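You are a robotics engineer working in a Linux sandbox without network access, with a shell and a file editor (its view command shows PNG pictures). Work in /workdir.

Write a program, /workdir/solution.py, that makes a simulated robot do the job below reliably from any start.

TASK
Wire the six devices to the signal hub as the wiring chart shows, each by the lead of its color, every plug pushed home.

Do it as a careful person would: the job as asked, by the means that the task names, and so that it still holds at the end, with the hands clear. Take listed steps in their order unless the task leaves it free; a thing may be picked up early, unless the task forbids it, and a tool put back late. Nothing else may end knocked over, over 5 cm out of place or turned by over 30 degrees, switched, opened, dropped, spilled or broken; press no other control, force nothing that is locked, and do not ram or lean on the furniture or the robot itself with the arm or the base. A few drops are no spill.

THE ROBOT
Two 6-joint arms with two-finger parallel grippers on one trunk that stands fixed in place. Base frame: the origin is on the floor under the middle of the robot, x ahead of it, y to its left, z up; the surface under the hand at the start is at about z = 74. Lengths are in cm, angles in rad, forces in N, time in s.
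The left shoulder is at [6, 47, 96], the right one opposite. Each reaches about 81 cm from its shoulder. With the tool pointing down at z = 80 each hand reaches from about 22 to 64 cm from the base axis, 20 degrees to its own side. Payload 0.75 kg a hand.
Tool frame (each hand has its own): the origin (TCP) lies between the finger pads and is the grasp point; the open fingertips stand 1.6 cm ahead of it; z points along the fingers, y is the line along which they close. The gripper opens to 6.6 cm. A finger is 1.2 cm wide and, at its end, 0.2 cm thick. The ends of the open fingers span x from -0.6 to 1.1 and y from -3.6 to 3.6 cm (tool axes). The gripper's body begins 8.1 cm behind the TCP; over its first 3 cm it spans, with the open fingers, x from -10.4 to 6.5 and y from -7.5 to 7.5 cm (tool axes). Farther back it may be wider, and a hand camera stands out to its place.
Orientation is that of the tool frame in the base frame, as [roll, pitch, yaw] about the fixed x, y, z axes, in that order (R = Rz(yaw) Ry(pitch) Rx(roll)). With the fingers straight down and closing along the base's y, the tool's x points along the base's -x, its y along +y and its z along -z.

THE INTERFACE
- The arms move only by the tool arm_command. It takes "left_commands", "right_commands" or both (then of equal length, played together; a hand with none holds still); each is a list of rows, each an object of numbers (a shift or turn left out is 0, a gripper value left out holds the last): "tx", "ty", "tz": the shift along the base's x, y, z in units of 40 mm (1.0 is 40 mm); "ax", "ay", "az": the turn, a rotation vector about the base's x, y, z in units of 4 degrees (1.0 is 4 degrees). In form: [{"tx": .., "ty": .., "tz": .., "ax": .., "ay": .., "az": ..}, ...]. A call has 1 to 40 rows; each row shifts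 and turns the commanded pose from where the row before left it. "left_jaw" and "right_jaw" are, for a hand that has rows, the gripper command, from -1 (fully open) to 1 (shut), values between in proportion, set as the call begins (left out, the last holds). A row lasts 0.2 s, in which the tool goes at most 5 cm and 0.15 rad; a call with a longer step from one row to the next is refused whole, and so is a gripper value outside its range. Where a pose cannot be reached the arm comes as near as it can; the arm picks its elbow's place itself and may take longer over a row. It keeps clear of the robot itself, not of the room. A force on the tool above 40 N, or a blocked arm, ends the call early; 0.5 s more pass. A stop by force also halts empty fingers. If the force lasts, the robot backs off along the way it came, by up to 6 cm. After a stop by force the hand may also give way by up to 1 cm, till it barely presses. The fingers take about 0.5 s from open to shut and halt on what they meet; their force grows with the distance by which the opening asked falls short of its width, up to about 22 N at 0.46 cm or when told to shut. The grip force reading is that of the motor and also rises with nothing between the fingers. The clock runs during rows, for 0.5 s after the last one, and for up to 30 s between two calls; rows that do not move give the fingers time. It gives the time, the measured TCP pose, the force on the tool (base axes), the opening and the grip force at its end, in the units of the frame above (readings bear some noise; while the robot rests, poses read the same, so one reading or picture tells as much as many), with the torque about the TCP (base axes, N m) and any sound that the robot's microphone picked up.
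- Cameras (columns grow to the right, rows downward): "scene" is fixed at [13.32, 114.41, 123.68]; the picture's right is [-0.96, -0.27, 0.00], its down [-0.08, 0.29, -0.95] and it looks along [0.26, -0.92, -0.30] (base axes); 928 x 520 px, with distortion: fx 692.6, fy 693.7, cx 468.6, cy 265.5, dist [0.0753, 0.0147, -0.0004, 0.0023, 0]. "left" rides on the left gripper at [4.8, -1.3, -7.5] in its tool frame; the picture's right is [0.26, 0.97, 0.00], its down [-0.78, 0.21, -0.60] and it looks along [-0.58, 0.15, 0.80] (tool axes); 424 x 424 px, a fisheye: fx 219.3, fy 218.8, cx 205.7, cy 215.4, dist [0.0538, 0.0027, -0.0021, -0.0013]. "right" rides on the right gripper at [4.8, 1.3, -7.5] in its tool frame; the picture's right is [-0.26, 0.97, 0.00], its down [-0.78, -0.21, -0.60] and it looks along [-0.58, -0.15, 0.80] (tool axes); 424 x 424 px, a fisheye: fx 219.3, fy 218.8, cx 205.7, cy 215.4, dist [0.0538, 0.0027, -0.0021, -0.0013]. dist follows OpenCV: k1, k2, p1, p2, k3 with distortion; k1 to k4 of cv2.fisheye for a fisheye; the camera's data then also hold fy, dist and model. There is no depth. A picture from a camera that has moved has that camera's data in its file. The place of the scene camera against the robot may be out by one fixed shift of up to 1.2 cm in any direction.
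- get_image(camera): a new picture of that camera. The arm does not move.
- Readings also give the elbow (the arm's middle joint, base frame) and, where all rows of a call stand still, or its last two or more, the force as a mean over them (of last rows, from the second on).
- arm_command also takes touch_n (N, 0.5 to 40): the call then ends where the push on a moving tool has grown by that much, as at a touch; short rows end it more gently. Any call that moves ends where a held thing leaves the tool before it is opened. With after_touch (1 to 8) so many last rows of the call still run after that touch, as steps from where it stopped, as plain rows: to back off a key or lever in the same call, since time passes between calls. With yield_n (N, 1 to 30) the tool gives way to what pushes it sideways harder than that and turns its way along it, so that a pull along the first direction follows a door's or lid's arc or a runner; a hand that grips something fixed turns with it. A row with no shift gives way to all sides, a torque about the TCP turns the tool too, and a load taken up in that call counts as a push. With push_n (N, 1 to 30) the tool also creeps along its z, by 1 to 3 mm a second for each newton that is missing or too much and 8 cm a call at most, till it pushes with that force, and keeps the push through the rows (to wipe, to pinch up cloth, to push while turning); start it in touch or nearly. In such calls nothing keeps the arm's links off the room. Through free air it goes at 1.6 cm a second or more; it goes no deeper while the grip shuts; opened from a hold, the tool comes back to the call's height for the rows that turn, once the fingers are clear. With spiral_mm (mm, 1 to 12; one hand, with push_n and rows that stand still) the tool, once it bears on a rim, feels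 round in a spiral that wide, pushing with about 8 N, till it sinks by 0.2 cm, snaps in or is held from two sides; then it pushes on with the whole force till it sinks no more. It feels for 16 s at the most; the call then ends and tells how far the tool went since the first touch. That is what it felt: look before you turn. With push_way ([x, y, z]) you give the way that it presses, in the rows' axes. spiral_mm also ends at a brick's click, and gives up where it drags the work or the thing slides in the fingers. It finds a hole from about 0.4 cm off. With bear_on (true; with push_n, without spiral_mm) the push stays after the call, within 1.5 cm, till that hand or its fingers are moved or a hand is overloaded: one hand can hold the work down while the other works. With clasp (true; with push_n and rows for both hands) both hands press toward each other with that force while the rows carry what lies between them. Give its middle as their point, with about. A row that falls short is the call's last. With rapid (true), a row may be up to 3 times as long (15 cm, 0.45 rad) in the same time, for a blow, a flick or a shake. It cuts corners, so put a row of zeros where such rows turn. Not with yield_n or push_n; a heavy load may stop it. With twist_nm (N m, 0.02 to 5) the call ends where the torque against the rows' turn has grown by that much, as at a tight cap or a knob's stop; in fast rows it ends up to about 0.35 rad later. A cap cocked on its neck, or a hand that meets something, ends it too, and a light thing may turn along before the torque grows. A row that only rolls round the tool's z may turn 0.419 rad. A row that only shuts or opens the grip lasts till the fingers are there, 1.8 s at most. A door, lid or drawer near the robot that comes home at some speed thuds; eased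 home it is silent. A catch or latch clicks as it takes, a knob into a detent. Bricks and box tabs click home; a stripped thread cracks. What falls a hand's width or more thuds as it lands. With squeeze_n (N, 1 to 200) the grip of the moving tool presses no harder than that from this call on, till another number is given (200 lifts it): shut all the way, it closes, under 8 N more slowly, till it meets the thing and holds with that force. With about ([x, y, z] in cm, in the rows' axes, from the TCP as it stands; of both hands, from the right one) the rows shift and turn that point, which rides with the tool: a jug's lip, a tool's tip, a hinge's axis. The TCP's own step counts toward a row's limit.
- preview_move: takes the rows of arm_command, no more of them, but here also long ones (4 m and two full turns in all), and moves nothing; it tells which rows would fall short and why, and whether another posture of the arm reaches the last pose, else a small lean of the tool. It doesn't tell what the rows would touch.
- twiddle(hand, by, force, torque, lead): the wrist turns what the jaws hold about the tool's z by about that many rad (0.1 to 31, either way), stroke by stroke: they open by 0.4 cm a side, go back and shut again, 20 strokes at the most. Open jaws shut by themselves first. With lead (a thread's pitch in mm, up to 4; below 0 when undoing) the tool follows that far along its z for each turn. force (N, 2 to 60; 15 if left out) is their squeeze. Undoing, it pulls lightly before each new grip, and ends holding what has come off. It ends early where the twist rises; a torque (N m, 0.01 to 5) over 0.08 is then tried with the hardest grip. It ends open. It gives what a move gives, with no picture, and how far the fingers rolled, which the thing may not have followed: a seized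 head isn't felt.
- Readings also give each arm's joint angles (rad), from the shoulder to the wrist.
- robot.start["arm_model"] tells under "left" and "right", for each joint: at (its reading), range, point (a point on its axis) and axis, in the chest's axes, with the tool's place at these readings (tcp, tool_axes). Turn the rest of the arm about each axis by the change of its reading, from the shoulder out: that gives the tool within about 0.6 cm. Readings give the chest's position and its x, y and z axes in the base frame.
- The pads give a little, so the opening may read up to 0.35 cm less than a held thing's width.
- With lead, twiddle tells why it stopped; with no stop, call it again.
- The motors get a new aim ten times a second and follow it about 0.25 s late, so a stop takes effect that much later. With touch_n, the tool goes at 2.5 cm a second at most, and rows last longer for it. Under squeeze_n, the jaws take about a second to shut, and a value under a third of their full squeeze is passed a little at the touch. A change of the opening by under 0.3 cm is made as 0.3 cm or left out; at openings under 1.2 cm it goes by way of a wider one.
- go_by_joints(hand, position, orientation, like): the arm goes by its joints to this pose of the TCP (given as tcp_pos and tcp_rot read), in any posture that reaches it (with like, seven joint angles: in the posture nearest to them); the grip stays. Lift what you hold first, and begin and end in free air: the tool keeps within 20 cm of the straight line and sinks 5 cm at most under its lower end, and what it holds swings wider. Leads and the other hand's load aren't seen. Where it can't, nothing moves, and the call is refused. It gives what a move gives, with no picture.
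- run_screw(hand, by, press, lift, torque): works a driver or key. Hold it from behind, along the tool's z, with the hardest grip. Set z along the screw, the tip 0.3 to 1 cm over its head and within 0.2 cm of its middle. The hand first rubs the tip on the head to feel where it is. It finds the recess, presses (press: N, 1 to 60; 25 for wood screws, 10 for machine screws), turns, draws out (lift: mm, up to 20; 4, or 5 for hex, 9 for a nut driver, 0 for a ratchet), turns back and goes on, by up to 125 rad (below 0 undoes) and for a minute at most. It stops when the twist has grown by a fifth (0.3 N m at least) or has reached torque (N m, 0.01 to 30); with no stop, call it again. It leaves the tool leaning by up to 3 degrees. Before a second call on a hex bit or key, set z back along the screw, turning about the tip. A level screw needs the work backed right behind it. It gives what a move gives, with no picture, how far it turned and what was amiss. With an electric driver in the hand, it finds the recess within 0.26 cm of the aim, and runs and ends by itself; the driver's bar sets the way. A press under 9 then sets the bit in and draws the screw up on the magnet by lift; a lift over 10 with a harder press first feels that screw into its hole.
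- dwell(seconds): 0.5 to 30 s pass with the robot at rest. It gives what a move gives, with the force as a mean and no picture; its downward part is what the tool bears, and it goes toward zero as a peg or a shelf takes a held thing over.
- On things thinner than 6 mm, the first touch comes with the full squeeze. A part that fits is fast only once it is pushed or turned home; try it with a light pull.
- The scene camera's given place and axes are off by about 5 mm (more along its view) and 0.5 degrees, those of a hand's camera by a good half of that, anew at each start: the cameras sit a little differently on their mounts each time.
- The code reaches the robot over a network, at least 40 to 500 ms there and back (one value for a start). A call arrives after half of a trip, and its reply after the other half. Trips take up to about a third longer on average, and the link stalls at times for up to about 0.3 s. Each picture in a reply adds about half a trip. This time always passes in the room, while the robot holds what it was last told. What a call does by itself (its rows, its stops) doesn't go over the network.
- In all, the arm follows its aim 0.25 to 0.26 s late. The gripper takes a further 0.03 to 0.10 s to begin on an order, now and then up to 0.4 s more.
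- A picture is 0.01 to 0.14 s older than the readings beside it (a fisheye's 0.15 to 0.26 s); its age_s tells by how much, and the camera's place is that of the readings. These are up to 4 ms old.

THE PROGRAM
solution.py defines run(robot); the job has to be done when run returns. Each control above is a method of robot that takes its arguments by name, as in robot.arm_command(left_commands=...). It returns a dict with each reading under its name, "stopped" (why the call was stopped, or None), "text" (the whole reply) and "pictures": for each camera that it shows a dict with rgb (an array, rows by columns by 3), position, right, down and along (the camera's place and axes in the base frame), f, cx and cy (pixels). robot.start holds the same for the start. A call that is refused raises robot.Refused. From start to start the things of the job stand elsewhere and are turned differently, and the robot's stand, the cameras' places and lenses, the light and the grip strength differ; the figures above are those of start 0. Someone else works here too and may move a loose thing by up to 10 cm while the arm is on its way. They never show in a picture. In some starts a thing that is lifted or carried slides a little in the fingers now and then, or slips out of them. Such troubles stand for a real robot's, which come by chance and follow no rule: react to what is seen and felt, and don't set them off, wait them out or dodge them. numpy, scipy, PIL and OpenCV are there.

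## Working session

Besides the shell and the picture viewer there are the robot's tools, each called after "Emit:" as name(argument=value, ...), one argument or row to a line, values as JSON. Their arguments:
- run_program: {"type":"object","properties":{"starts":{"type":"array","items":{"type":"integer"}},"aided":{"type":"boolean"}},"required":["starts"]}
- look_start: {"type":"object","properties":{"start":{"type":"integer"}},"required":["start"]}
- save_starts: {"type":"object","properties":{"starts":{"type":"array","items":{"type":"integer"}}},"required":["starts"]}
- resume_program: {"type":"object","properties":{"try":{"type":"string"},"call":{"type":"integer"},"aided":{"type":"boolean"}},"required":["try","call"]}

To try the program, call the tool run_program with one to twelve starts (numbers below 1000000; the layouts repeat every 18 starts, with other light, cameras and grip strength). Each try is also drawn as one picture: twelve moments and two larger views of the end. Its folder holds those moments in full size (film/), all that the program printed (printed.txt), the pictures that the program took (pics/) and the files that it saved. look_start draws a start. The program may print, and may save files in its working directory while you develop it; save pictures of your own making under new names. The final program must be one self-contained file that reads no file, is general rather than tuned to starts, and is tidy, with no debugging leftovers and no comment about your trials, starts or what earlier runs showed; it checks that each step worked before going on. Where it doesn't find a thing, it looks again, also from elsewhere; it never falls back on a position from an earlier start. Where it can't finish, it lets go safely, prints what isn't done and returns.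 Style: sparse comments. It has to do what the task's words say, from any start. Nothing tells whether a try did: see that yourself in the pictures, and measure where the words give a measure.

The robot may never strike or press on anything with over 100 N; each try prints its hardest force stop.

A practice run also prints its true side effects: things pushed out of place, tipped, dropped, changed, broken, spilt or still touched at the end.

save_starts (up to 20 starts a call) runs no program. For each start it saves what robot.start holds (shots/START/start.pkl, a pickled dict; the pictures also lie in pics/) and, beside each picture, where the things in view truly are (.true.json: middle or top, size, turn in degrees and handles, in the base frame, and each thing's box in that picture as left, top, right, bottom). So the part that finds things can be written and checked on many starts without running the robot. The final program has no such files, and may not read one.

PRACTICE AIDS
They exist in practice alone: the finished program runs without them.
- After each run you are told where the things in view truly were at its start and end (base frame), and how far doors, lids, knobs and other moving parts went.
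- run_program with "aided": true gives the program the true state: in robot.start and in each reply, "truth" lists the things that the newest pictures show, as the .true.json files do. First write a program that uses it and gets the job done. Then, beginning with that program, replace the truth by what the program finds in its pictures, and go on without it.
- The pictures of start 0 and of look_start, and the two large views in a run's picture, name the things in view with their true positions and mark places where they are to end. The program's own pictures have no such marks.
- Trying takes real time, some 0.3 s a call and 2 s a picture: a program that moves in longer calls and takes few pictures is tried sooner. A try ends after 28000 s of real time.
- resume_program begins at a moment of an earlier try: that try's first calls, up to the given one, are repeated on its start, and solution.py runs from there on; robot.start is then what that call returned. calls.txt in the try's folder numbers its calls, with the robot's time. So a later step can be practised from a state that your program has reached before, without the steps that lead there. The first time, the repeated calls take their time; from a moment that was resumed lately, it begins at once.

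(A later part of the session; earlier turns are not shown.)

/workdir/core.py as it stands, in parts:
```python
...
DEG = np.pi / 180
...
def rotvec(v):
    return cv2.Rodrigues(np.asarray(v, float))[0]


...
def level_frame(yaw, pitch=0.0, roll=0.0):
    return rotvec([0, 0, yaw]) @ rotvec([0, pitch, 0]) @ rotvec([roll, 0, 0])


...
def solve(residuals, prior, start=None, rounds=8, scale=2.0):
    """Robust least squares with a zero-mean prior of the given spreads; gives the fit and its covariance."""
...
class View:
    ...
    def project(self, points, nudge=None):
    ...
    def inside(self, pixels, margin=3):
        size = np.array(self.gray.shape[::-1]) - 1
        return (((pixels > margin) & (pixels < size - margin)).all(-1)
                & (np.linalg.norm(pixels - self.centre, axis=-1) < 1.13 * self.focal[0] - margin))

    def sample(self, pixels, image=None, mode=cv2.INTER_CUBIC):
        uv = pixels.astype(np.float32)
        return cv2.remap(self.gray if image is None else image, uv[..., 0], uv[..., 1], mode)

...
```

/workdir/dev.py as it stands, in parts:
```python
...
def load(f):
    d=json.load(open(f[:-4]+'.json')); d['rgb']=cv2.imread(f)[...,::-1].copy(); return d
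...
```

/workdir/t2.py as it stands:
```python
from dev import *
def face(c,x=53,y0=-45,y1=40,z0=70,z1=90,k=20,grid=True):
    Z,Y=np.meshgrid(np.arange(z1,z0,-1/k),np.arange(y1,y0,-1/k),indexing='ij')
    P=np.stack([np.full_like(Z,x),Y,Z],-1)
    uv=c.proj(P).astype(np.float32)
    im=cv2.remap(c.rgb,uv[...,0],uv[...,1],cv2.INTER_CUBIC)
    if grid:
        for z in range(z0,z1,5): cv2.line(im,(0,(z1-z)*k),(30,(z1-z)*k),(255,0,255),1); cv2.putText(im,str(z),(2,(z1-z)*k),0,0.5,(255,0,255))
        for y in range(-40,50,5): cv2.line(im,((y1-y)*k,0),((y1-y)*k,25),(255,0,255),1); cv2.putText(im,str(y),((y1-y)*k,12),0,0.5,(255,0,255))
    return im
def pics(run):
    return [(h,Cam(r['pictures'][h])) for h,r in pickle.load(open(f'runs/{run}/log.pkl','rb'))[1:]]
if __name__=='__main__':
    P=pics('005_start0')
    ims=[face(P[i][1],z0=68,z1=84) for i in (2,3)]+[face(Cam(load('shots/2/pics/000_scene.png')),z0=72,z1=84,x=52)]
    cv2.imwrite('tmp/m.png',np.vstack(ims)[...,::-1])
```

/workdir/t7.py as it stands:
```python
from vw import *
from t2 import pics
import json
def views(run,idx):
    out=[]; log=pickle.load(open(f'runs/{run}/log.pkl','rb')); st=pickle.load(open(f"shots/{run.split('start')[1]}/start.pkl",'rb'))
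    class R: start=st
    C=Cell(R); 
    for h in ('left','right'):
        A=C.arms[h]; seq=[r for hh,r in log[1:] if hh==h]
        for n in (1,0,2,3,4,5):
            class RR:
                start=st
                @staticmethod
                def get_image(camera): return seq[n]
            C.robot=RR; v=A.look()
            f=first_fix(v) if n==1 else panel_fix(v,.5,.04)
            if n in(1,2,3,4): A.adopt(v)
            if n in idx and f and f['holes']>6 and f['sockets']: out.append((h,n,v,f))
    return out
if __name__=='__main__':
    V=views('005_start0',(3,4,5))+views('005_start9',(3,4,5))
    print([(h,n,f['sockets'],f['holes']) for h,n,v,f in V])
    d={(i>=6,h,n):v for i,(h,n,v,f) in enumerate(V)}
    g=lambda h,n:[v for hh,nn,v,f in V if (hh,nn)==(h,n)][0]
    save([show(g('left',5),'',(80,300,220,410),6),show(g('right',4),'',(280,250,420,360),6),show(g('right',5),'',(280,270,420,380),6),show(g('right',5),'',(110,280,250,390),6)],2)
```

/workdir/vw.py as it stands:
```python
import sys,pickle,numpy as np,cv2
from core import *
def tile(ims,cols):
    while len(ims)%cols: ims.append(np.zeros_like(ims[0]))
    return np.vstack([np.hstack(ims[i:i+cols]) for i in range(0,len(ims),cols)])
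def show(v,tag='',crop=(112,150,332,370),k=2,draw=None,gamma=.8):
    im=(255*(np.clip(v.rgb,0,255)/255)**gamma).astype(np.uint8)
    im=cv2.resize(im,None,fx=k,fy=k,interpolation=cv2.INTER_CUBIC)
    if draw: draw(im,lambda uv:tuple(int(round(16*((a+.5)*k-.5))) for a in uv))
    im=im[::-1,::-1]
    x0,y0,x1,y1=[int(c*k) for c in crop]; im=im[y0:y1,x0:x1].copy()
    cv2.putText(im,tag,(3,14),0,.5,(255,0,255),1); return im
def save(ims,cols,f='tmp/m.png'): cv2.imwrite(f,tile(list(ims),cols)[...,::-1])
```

View /workdir/tmp/m.png

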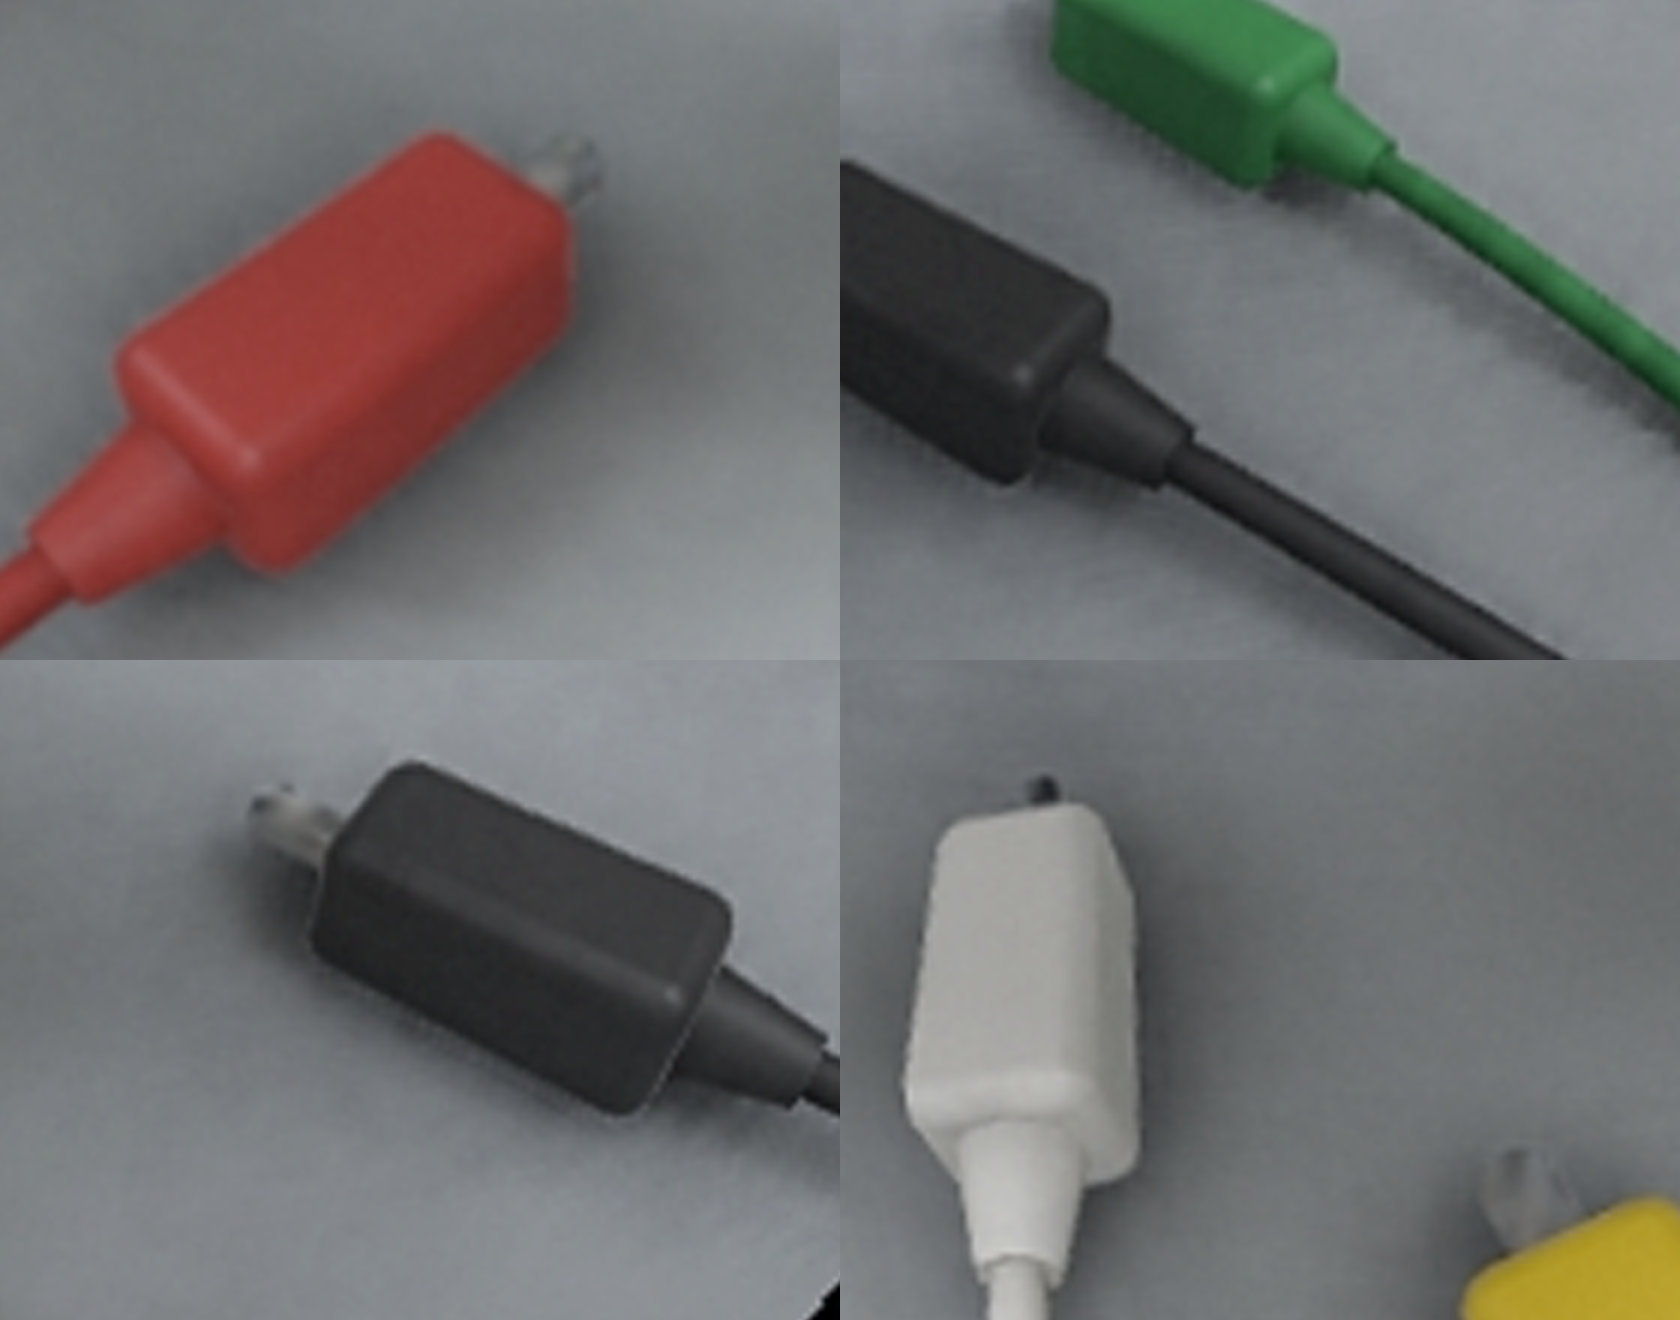

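```bash
cd /workdir; cat > plugs.py <<'E'
from core import *

# Plug frame: origin in the middle of the body, x toward the pin.
BODY = np.array([1.5, 0.75, 0.75])
ROUNDING = 0.2
SLEEVE = [1.2, 0.5, 0.32]
PIN = 1.0
COLOURS = {'red': (1, -0.5, -0.5), 'yellow': (0.5, 0.5, -1), 'green': (-0.5, 1, -0.5), 'blue': (-0.5, -0.5, 1),
           'white': (1 / 3, 1 / 3, 1 / 3), 'black': (-1 / 3, -1 / 3, -1 / 3)}


def crosses_box(eye, points, half):
    way = points - eye
    with np.errstate(divide='ignore', invalid='ignore'):
        a, b = (-half - eye) / way, (half - eye) / way
    return np.minimum(a, b).max(1) < np.maximum(a, b).min(1)


def plug_outline(eye, step=0.22):
    """Points on a plug's outline as seen from eye, with their outward normals, all in the plug frame."""
    core = BODY - ROUNDING
    points, normals = [], []
    for a in range(3):
        b, c = (a + 1) % 3, (a + 2) % 3
        for sb, sc in itertools.product((-1, 1), repeat=2):
            if (sb * eye[b] > core[b]) == (sc * eye[c] > core[c]):
                continue
            corner = np.zeros(3)
            corner[b], corner[c] = sb * core[b], sc * core[c]
            normal = np.cross(np.eye(3)[a], corner - eye)
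            normal *= np.sign(normal @ corner) / np.linalg.norm(normal)
            for t in np.linspace(-0.92, 0.92, int(2 * core[a] / step) + 1) * core[a]:
                points.append(corner + ROUNDING * normal + t * np.eye(3)[a])
                normals.append(normal)
    points, normals = np.array(points), np.array(normals)
    length, wide, narrow = SLEEVE
    t = np.linspace(0, 3.0, 16)
    spine = np.c_[-BODY[0] - t, 0 * t, 0 * t] - eye
    way = (points - eye) / np.linalg.norm(points - eye, axis=1, keepdims=True)
    gap = np.linalg.norm(np.cross(way[:, None], spine[None]), axis=2) - np.interp(t, [0, length], [wide, narrow])
    clear = gap.min(1) > 0.08
    points, normals = list(points[clear]), list(normals[clear])
    slope = (wide - narrow) / length
    across = np.hypot(eye[1], eye[2])
    opening = (wide + slope * (eye[0] + BODY[0])) / across
    if abs(opening) < 0.95:
        for side in (-1, 1):
            angle = np.arctan2(eye[2], eye[1]) + side * np.arccos(opening)
            out = np.array([0, np.cos(angle), np.sin(angle)])
            for t in np.linspace(0.1, length - 0.1, 6):
                point = np.array([-BODY[0] - t, 0, 0]) + (wide - slope * t) * out
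                if not crosses_box(eye, point[None], BODY)[0]:
                    points.append(point)
                    normals.append((out - [slope, 0, 0]) / np.hypot(1, slope))
    return np.array(points), np.array(normals)


def find_edges(view, image, points, normals, reach):
    """For each outline point the nearby step down of image across it: pixel, direction, height."""
    pixels = view.project(points)
    way = view.project(points + 0.02 * normals) - pixels
    way /= np.linalg.norm(way, axis=1, keepdims=True)
    along = np.stack([-way[:, 1], way[:, 0]], 1)
    steps = np.arange(-reach - 1.5, reach + 1.6, 0.5)
    lines = pixels[:, None] + steps[None, :, None] * way[:, None]
    profile = np.mean([view.sample(lines + s * along[:, None], image) for s in (-1, 0, 1)], 0)
    drop = profile[:, :-4] - profile[:, 4:]
    steps = steps[2:-2]
    peak = (drop[:, 1:-1] >= drop[:, :-2]) & (drop[:, 1:-1] >= drop[:, 2:])
    best = np.argmax(peak * drop[:, 1:-1] * np.exp(-0.5 * (steps[1:-1] / reach) ** 2), 1) + 1
    rows = np.arange(len(points))
    a, b, c = drop[rows, best - 1], drop[rows, best], drop[rows, best + 1]
    offset = steps[best] + 0.5 * np.clip((a - c) / (2 * (a - 2 * b + c) - 1e-6), -1, 1)
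    return pixels + offset[:, None] * way, way, b * peak[rows, best - 1] * view.inside(pixels)


def fit_plug(view, colour, centre, axes, prior, reaches=(4, 2.5, 1.5, 1.5), hidden=None):
    """Fits the outline; prior gives the spreads of shift and turn along the plug's own axes."""
    image = view.rgb @ np.float32(COLOURS[colour])
    x = np.zeros(6)

    def posed(v):
        return centre + axes @ v[:3], axes @ rotvec(v[3:])

    for reach in reaches:
        p, r = posed(x)
        points, normals = plug_outline(r.T @ (view.eye - p))
        edges, way, height = find_edges(view, image, p + points @ r.T, normals @ r.T, reach)
        seen = np.ones(len(points), bool) if hidden is None else ~hidden(p + points @ r.T)
        weight = np.clip((height - 4) / 10, 0, 1) * seen

        def misses(v):
            p, r = posed(v)
            return ((view.project(p + points @ r.T) - edges) * way).sum(1)

        x, cov = solve(lambda v: weight * misses(v) / (0.2 * reach), prior, x, rounds=4, scale=1.5)
    good = (np.abs(misses(x)) < 0.7) & (weight > 0.3)
    return dict(centre=posed(x)[0], axes=posed(x)[1], cov=cov, share=good.sum() / max(seen.sum(), 1), count=good.sum(),
                edges=edges, good=good, points=points, miss=misses(x), way=way)
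E
cat > t8.py <<'E'
from t7 import *
import plugs
from plugs import *
import glob
def truth(s):
    T={}
    for f in glob.glob(f'shots/{s}/pics/*.true.json'):
        for t in json.load(open(f))['things']:
            if 'plug' in t['name']: T[tuple(t['centre'])]=t
    return list(T.values())
def drawfit(v,F):
    def d(im,tr):
        for f in F:
            for p,e,g in zip(v.project(f['centre']+f['points']@f['axes'].T),f['edges'],f['good']):
                cv2.circle(im,tr(p),12,(0,255,255) if g else (255,0,255),-1,shift=4)
    return d
if __name__=='__main__':
    OB=[]
    for s in (0,2,4,5,9,15):
        V=views(f'005_start{s}',(1,2,3,4,5)); T=truth(s)
        # panel origin by coarse search on colour
        best=(-1e9,None)
        for ox in np.arange(50.5,55,.25):
            for oy in np.arange(-8,0,.25):
                sc=0
                for h,n,v,f in V:
                    if n>2: continue
                    for t in T:
                        c=t['name'].split()[0]
                        if c in('white','black'): continue
                        P=np.array([t['centre'][0]-ox,t['centre'][1]-oy,-3.5])+np.array([[a,b,0] for a in (-1.2,0,1.2) for b in (-.6,0,.6)])@level_frame((t['yaw']+90)*DEG).T
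                        uv=v.project(P)
                        if v.inside(uv).all(): sc+=(v.rgb[uv[:,1].astype(int),uv[:,0].astype(int)]@COLOURS[c]).sum()
                if sc>best[0]: best=(sc,(ox,oy))
        ox,oy=best[1]; print(s,ox,oy)
        for h,n,v,f in V:
            for k,t in enumerate(T):
                c=np.array([t['centre'][0]-ox,t['centre'][1]-oy,-3.5]); 
                if not v.inside(v.project(c),35) or np.linalg.norm(c-v.eye)>22: continue
                F=fit_plug(v,t['name'].split()[0],c,level_frame((t['yaw']+90)*DEG),[.5,.5,.1,.002,.002,.1],(6,4,2.5,1.5,1.5))
                if F['share']>.6: OB.append((s,k,t,v,F,n))
    pickle.dump(OB,open('tmp/OB.pkl','wb')); print(len(OB),np.mean([o[4]['share'] for o in OB]))
E
python3 t8.py
cat > t9.py <<'E'
from t8 import *
OB=pickle.load(open('tmp/OB.pkl','rb'))
def ev(par,show=False):
    plugs.BODY[:]=[par[0],.75,.75]; plugs.ROUNDING=par[1]; plugs.SLEEVE[:]=[1.2,par[2],par[3]]
    E=[];Z=[]
    for s,k,t,v,F,n in OB:
        if n<3: continue
        G=fit_plug(v,t['name'].split()[0],F['centre'],F['axes'],[.5,.5,.5,.002,.002,.1],(1.5,1.5)); E.append(np.minimum(G['miss']**2,.5).mean()); Z.append((G['centre'][2],t['name'],np.linalg.norm(G['centre']-v.eye)))
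    if show:
        for c in COLOURS: z=[a for a,b,d in Z if b.startswith(c)]; print(c,len(z),np.median(z).round(3) if z else '',np.std(z).round(3) if z else '')
    return np.sqrt(np.mean(E))
par=[1.5,.2,.5,.32]
for it in range(2):
    for i,d in enumerate((.03,.04,.03,.03)):
        e=[ev(par[:i]+[par[i]+s*d]+par[i+1:]) for s in (-1,0,1)]
        par[i]+=d*float(np.clip((e[0]-e[2])/(2*(e[0]-2*e[1]+e[2])),-2,2)) if e[0]+e[2]>2*e[1] else d*(1 if e[2]<e[0] else -1)
        print(i,np.round(e,4),np.round(par,3))
ev(par,True)
E
python3 t9.py
```

```text
0 52.0 -4.25
2 52.0 -4.0
4 52.0 -4.0
5 52.25 -4.0
9 52.0 -4.25
15 52.0 -4.25
79 0.9011762569702931
0 [0.338 0.317 0.291] [1.53 0.2  0.5  0.32]
1 [0.318 0.291 0.273] [1.53 0.28 0.5  0.32]
2 [0.284 0.28  0.291] [1.53  0.28  0.493 0.32 ]
3 [0.258 0.279 0.321] [1.53  0.28  0.493 0.274]
0 [0.3   0.265 0.232] [1.59  0.28  0.493 0.274]
1 [0.209 0.218 0.244] [1.59  0.238 0.493 0.274]
2 [0.232 0.209 0.212] [1.59  0.238 0.505 0.274]
3 [0.227 0.207 0.242] [1.59  0.238 0.505 0.27 ]
red 16 -3.965 0.099
yellow 10 -3.939 0.079
green 0  
blue 13 -3.991 0.062
white 12 -3.847 0.083
black 21 -3.969 0.049
```

```bash
cd /workdir && ls && cat core.py
```

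```text
__pycache__
core.py
dev.py
mont.py
pics
plugs.py
runs
shots
solution.py
start0
t1.py
t2.py
t3.py
t4.py
t5.py
t6.py
t7.py
t8.py
t9.py
tmp
vw.py
import itertools

import cv2
import numpy as np
from scipy.spatial.transform import Rotation as Rot

# Panel frame: x into the sockets' face, y along the row to the left, z up from the socket row.
SOCKET_Y = np.array([32.5, 24.5, 16.5, 8.5, 5.1, 1.7, -1.7, -5.1, -8.5, -16.5, -24.5, -32.5])
IS_PORT = np.array([0] * 3 + [1] * 6 + [0] * 3)
SOCKETS = np.stack([np.where(IS_PORT, -0.08, -0.16), SOCKET_Y, np.zeros(12)], 1)
RAIL_HOLES = np.array([[-0.12, 1.27 * (i + 0.5), -3.9] for i in range(-28, 28)])
TABLE = -4.25
TABLE_IN_BASE = 74.0
DEG = np.pi / 180
DEAD_BAND = np.array([5.7, 13.0, 10.3, 3.0, 2.0, 4.0]) * 1e-3


def rotvec(v):
    return cv2.Rodrigues(np.asarray(v, float))[0]


def log_rot(m):
    return Rot.from_matrix(m).as_rotvec()


def level_frame(yaw, pitch=0.0, roll=0.0):
    return rotvec([0, 0, yaw]) @ rotvec([0, pitch, 0]) @ rotvec([roll, 0, 0])


def hand_frame(yaw, tilt, roll=0.0):
    """Tool axes with the fingers down and leaning forward by tilt along the heading yaw."""
    return level_frame(yaw, 0, roll) @ rotvec([0, -tilt, 0]) @ np.diag([-1.0, 1.0, -1.0])


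def wrap(a):
    return (a + np.pi) % (2 * np.pi) - np.pi


def solve(residuals, prior, start=None, rounds=8, scale=2.0):
    """Robust least squares with a zero-mean prior of the given spreads; gives the fit and its covariance."""
    prior = np.asarray(prior, float)
    x = np.zeros(len(prior)) if start is None else np.array(start, float)
    for _ in range(rounds):
        r = residuals(x)
        jac = np.stack([(residuals(x + 1e-5 * e) - r) / 1e-5 for e in np.eye(len(x))], 1)
        w = 1 / (1 + (r / scale) ** 2)
        info = jac.T @ (jac * w[:, None]) + np.diag(prior ** -2.0)
        step = np.linalg.solve(info, jac.T @ (w * r) + x / prior ** 2)
        x = x - step
        if np.abs(step / prior).max() < 1e-3:
            break
    return x, np.linalg.inv(info)


class View:
    """A fisheye picture with the pose of the tool that carries the camera."""

    def __init__(self, picture, mount, tcp, axes, opening):
        self.rgb = np.asarray(picture['rgb'], np.float32)
        self.gray = self.rgb.mean(2)
        self.focal = np.array([picture['f'], picture['fy']])
        self.centre = np.array([picture['cx'], picture['cy']])
        self.dist = np.asarray(picture['dist'], float)
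        self.mount, self.opening = mount, opening
        self.place(tcp, axes)

    def place(self, tcp, axes):
        self.tcp, self.axes = tcp, axes
        self.eye, self.look = tcp + axes @ self.mount[0], axes @ self.mount[1]

    def bend(self, t):
        k = self.dist
        return 1 + t * t * (k[0] + t * t * (k[1] + t * t * (k[2] + t * t * k[3])))

    def project(self, points, nudge=None):
        eye, look = self.eye, self.look
        if nudge is not None:
            turn = rotvec(nudge[3:])
            eye, look = self.tcp + nudge[:3] + turn @ (eye - self.tcp), turn @ look
        c = (np.asarray(points, float) - eye) @ look
        r = np.hypot(c[..., 0], c[..., 1]) + 1e-9
        t = np.minimum(np.arctan2(r, c[..., 2]), 1.6)
        return c[..., :2] * (t * self.bend(t) / r)[..., None] * self.focal + self.centre

    def rays(self, pixels):
        m = (np.asarray(pixels, float) - self.centre) / self.focal
        r = np.hypot(m[..., 0], m[..., 1]) + 1e-9
        t = r
        for _ in range(8):
            t = r / self.bend(t)
        return np.concatenate([m * (np.sin(t) / r)[..., None], np.cos(t)[..., None]], -1) @ self.look.T

    def inside(self, pixels, margin=3):
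        size = np.array(self.gray.shape[::-1]) - 1
        return (((pixels > margin) & (pixels < size - margin)).all(-1)
                & (np.linalg.norm(pixels - self.centre, axis=-1) < 1.13 * self.focal[0] - margin))

    def sample(self, pixels, image=None, mode=cv2.INTER_CUBIC):
        uv = pixels.astype(np.float32)
        return cv2.remap(self.gray if image is None else image, uv[..., 0], uv[..., 1], mode)

    def nudge(self, v):
        self.place(self.tcp + v[:3], rotvec(v[3:]) @ self.axes)


def face_grid(centre, half_y, half_z, per_cm):
    ny, nz = int(round(half_y * per_cm)), int(round(half_z * per_cm))
    z, y = np.meshgrid(-np.arange(-nz, nz + 1) / per_cm, -np.arange(-ny, ny + 1) / per_cm, indexing='ij')
    return np.stack([np.zeros_like(y), y, z], -1) + centre


def disc_template(radii, shades, per_cm):
    n = int(np.ceil(radii[-1] * per_cm))
    r = np.hypot(*np.mgrid[-n:n + 1, -n:n + 1]) / per_cm
    t = np.full_like(r, shades[-1])
    for radius, shade in list(zip(radii, shades))[-2::-1]:
        w = np.clip((radius - r) * per_cm / 1.5 + 0.5, 0, 1)
        t = t * (1 - w) + shade * w
    return t.astype(np.float32)


PER_CM = 16
DOT = disc_template([0.3, 0.9], [0, 1], PER_CM)
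RING = disc_template([0.3, 0.78, 1.1], [0, 1, 0.2], PER_CM)
HOLE = disc_template([0.2, 0.42], [0, 1], PER_CM)


def find_marks(view, template, centre, half_y, half_z, least, contrast):
    """Places on the panel's face near centre that look like the template: rows of y, z, likeness."""
    half = template.shape[0] // 2 / PER_CM
    pixels = view.project(face_grid(centre, half_y + half, half_z + half, PER_CM))
    image = view.sample(pixels)
    like = cv2.matchTemplate(image, template, cv2.TM_CCOEFF_NORMED)
    flat = template - template.mean()
    depth = cv2.matchTemplate(image, flat / (flat ** 2).sum(), cv2.TM_CCORR)
    unseen = cv2.matchTemplate((~view.inside(pixels)).astype(np.float32), np.ones_like(template), cv2.TM_CCORR)
    peak = (like == cv2.dilate(like, np.ones((7, 7)))) & (like > least) & (depth > contrast) & (unseen < 0.5)
    found = []
    for i, j in np.argwhere(peak[1:-1, 1:-1]) + 1:
        di, dj = [(a - c) / (2 * (a - 2 * like[i, j] + c) - 1e-9)
                  for a, c in ((like[i - 1, j], like[i + 1, j]), (like[i, j - 1], like[i, j + 1]))]
        found.append([centre[1] - (j + dj - like.shape[1] // 2) / PER_CM,
                      centre[2] - (i + di - like.shape[0] // 2) / PER_CM, like[i, j]])
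    return np.array(found).reshape(-1, 3)


def match_row(marks):
    """The largest set of marks (y, z, likeness, is a port) that fits the socket row: {socket: mark}."""
    best, best_score = {}, 0
    for a, b in itertools.combinations(range(len(marks)), 2):
        dy, dz = marks[a, :2] - marks[b, :2]
        if abs(dy) < 2.2 or abs(dz / dy) > 0.4:
            continue
        for i, j in itertools.chain(zip(range(11), range(1, 12)), zip(range(1, 12), range(11))):
            if (IS_PORT[i] != marks[a, 3] or IS_PORT[j] != marks[b, 3] or abs(marks[a, 0] - SOCKET_Y[i]) > 18
                    or not 0.6 < dy / (SOCKET_Y[i] - SOCKET_Y[j]) < 1.6):
                continue
            row = {i: a, j: b}
            for n in sorted(set(range(12)) - {i, j}, key=lambda n: abs(SOCKET_Y[n] - SOCKET_Y[i])):
                near = sorted(row, key=lambda m: abs(SOCKET_Y[m] - SOCKET_Y[n]))[:3]
                y = np.polyval(np.polyfit(SOCKET_Y[near], marks[[row[m] for m in near], 0], 1), SOCKET_Y[n])
                z = np.polyval(np.polyfit(*marks[list(row.values()), :2].T, 1), y)
                gap = abs(SOCKET_Y[near[0]] - SOCKET_Y[n])
                miss = np.hypot((marks[:, 0] - y) / (0.3 + 0.2 * gap), (marks[:, 1] - z) / (0.2 + 0.03 * gap))
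                miss[marks[:, 3] != IS_PORT[n]] = 9
                if miss.min() < 1 and miss.argmin() not in row.values():
                    row[n] = miss.argmin()
            if len(row) > best_score:
                best, best_score = row, len(row)
    return best


def first_fix(view):
    """Finds the socket row anywhere ahead and moves the view's pose onto the panel frame."""
    marks = np.vstack([np.c_[m, np.full(len(m), kind)] for kind, m in enumerate(
        find_marks(view, t, np.zeros(3), 50, 11, 0.68, 25) for t in (DOT, RING))])
    row = match_row(marks)
    if len(row) < 6 or len(set(IS_PORT[list(row)])) < 2:
        return None
    points = SOCKETS[list(row)]
    pixels = view.project(np.c_[np.zeros(len(row)), marks[list(row.values()), :2]])
    x, _ = solve(lambda v: (view.project(points, v) - pixels).ravel() / 0.3, [8, 8, 0.3, 0.15, 0.15, 0.15], rounds=25)
    if np.median(np.linalg.norm(view.project(points, x) - pixels, axis=1)) > 0.6:
        return None
    view.nudge(x)
    return panel_fix(view, 0.3, 0.03)


def panel_fix(view, shift, turn, empty=range(12)):
    """Refines the view's pose on the empty sockets and the rail's holes, the surest marks first."""
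    prior = np.array([shift] * 3 + [turn] * 3)
    marks = [(i, SOCKETS[i], RING if IS_PORT[i] else DOT, 0.75, 25, 0.15) for i in empty]
    marks += [(-1, p, HOLE, 0.68, 12, 0.35) for p in RAIL_HOLES]
    marks = [m for m in marks if view.inside(view.project(m[1]), 0) and abs(m[1][1] - view.eye[1]) < 32]
    start = view.tcp, view.axes
    x, cov, seen = np.zeros(6), np.diag(prior ** 2), []
    for widest in (2.5, 0.55, 0.55, 0.55, 0.55):
        left = []
        for mark in marks:
            index, point, template, least, contrast, noise = mark
            arm = point - view.tcp
            moves = np.c_[np.eye(3), np.cross(np.eye(3), arm).T]
            sight = point - view.eye
            on_face = (np.eye(3) - np.outer(sight / sight[0], [1, 0, 0]))[1:] @ moves
            window = 2.5 * np.sqrt(np.diag(on_face @ cov @ on_face.T)) + 0.15
            if (widest > 1 and index < 0) or (index < 0 and window[0] > widest) or window.max() > 2.5:
                left.append(mark)
                continue
            found = find_marks(view, template, point, *window, least, contrast)
            if len(found):
                cost = (((found[:, :2] - point[1:]) / window) ** 2).sum(1) - 5 * found[:, 2]
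                seen.append((index, point, view.project(np.r_[point[0], found[cost.argmin(), :2]]), noise))
            elif widest > 1:
                left.append(mark)
        marks = left
        if seen:
            points, pixels, noise = (np.array([s[k] for s in seen]) for k in (1, 2, 3))
            view.place(*start)
            x, cov = solve(lambda v: ((view.project(points, v) - pixels) / noise[:, None]).ravel(), prior, x)
            view.nudge(x)
    good = [s for s in seen if np.linalg.norm(view.project(s[1]) - s[2]) < 3.5 * s[3]]
    return dict(sockets=[s[0] for s in good if s[0] >= 0], holes=sum(s[0] < 0 for s in good), cov=cov, nudge=x,
                seen=seen)


class Chain:
    """Kinematics of one arm in the base frame."""

    def __init__(self, model, chest):
        used = [i for i, (low, high) in enumerate(model['range']) if high > low]
        self.used = used
        self.at, self.range = np.array(model['at'])[used], np.array(model['range'])[used]
        self.points = np.array(model['point'])[used] + chest
        self.axes = np.array(model['axis'])[used]
        self.axes /= np.linalg.norm(self.axes, axis=1, keepdims=True)
        self.tcp = np.array(model['tcp']) + chest
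        self.tool = Rot.from_matrix(np.array(model['tool_axes']).T).as_matrix()

    def forward(self, q):
        turn, shift, axes, points = np.eye(3), np.zeros(3), [], []
        for axis, point, angle in zip(self.axes, self.points, q - self.at):
            axes.append(turn @ axis)
            points.append(turn @ point + shift)
            step = rotvec(axis * angle)
            turn, shift = turn @ step, shift + turn @ (point - step @ point)
        tcp, axes = turn @ self.tcp + shift, np.array(axes)
        return tcp, turn @ self.tool, np.vstack([np.cross(axes, tcp - np.array(points)).T, axes.T])

    def inverse(self, tcp, tool, q):
        weight = np.array([1, 1, 1, 20, 20, 20])
        for _ in range(40):
            p, r, jac = self.forward(q)
            miss = np.r_[tcp - p, log_rot(tool @ r.T)] * weight
            if np.linalg.norm(miss) < 1e-3:
                break
            jac = jac * weight[:, None]
            step = np.linalg.solve(jac.T @ jac + 0.05 * np.eye(6), jac.T @ miss)
            q = q + step * min(1, 0.3 / np.abs(step).max())
        return q, np.linalg.norm(miss)


def make_rows(shift, turn, count):
    row = dict(zip(('tx', 'ty', 'tz', 'ax', 'ay', 'az'), map(float, np.r_[shift / 4, turn / DEG / 4] / count)))
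    return [row] * count


class Arm:
    """One arm, posed in the panel frame, with its joints' friction made up for."""

    def __init__(self, cell, side):
        start = cell.robot.start
        self.cell, self.side = cell, side
        self.chain = Chain(start['arm_model'][side], np.array(start['chest position']))
        self.q = self.chain.at
        self.read(start)
        picture = start['pictures'][side]
        look = Rot.from_matrix(np.array([picture['right'], picture['down'], picture['along']]).T).as_matrix()
        self.mount = self.read_axes.T @ (picture['position'] - self.read_tcp), self.read_axes.T @ look
        self.play = np.zeros(6)
        self.error = np.zeros(6)

    def read(self, reply):
        self.read_tcp = np.array(reply[self.side + '_tcp_pos'])
        self.read_axes = Rot.from_euler('xyz', reply[self.side + '_tcp_rot']).as_matrix()
        self.opening = reply[self.side + '_opening']
        self.force = np.array(reply[self.side + '_force'])
        joints = np.array(reply[self.side + '_joint angles'])[self.chain.used]
        self.q = self.chain.inverse(self.read_tcp, self.read_axes, joints)[0]

    def pose(self):
        return self.read_tcp - self.cell.origin + self.error[:3], rotvec(self.error[3:]) @ self.read_axes

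    def look(self):
        picture = self.cell.robot.get_image(camera=self.side)['pictures'][self.side]
        look = Rot.from_matrix(np.array([picture['right'], picture['down'], picture['along']]).T).as_matrix()
        self.read_axes = look @ self.mount[1].T
        self.read_tcp = picture['position'] - self.read_axes @ self.mount[0]
        view = View(picture, self.mount, *self.pose(), self.opening)
        return view

    def adopt(self, view):
        self.error = np.r_[view.tcp + self.cell.origin - self.read_tcp, log_rot(view.axes @ self.read_axes.T)]

    def command(self, rows, jaw=None, **options):
        if jaw is not None:
            options[self.side + '_jaw'] = jaw
        reply = self.cell.robot.arm_command(**{self.side + '_commands': rows}, **options)
        self.read(reply)
        return reply

    def move(self, tcp, axes, speed=3.0, jaw=None, **options):
        read_tcp, read_axes = tcp + self.cell.origin - self.error[:3], rotvec(-self.error[3:]) @ axes
        shift, turn = read_tcp - self.read_tcp, log_rot(read_axes @ self.read_axes.T)
        q0 = self.q
        q1, miss = self.chain.inverse(read_tcp, read_axes, q0)
        jac0, jac1 = self.chain.forward(q0)[2], self.chain.forward(q1)[2]
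        far = np.linalg.norm(shift) > 3
        rates = np.linalg.solve(jac1, np.r_[shift, turn]) if far else q1 - q0
        play = np.where(np.abs(rates) > 4e-4, np.sign(rates), self.play)
        step = np.r_[shift, turn] + jac1 @ (DEAD_BAND * play) - jac0 @ (DEAD_BAND * self.play)
        count = int(np.ceil(max(np.linalg.norm(step[:3]) / speed, np.linalg.norm(step[3:]) / 0.12, 1)))
        reply = self.command(make_rows(step[:3], step[3:], count) + [{}], jaw, **options)
        self.play = play
        return reply


class Cell:
    def __init__(self, robot):
        self.robot = robot
        self.origin = np.array([52.0, 0.0, TABLE_IN_BASE - TABLE])
        self.arms = {side: Arm(self, side) for side in ('left', 'right')}
```

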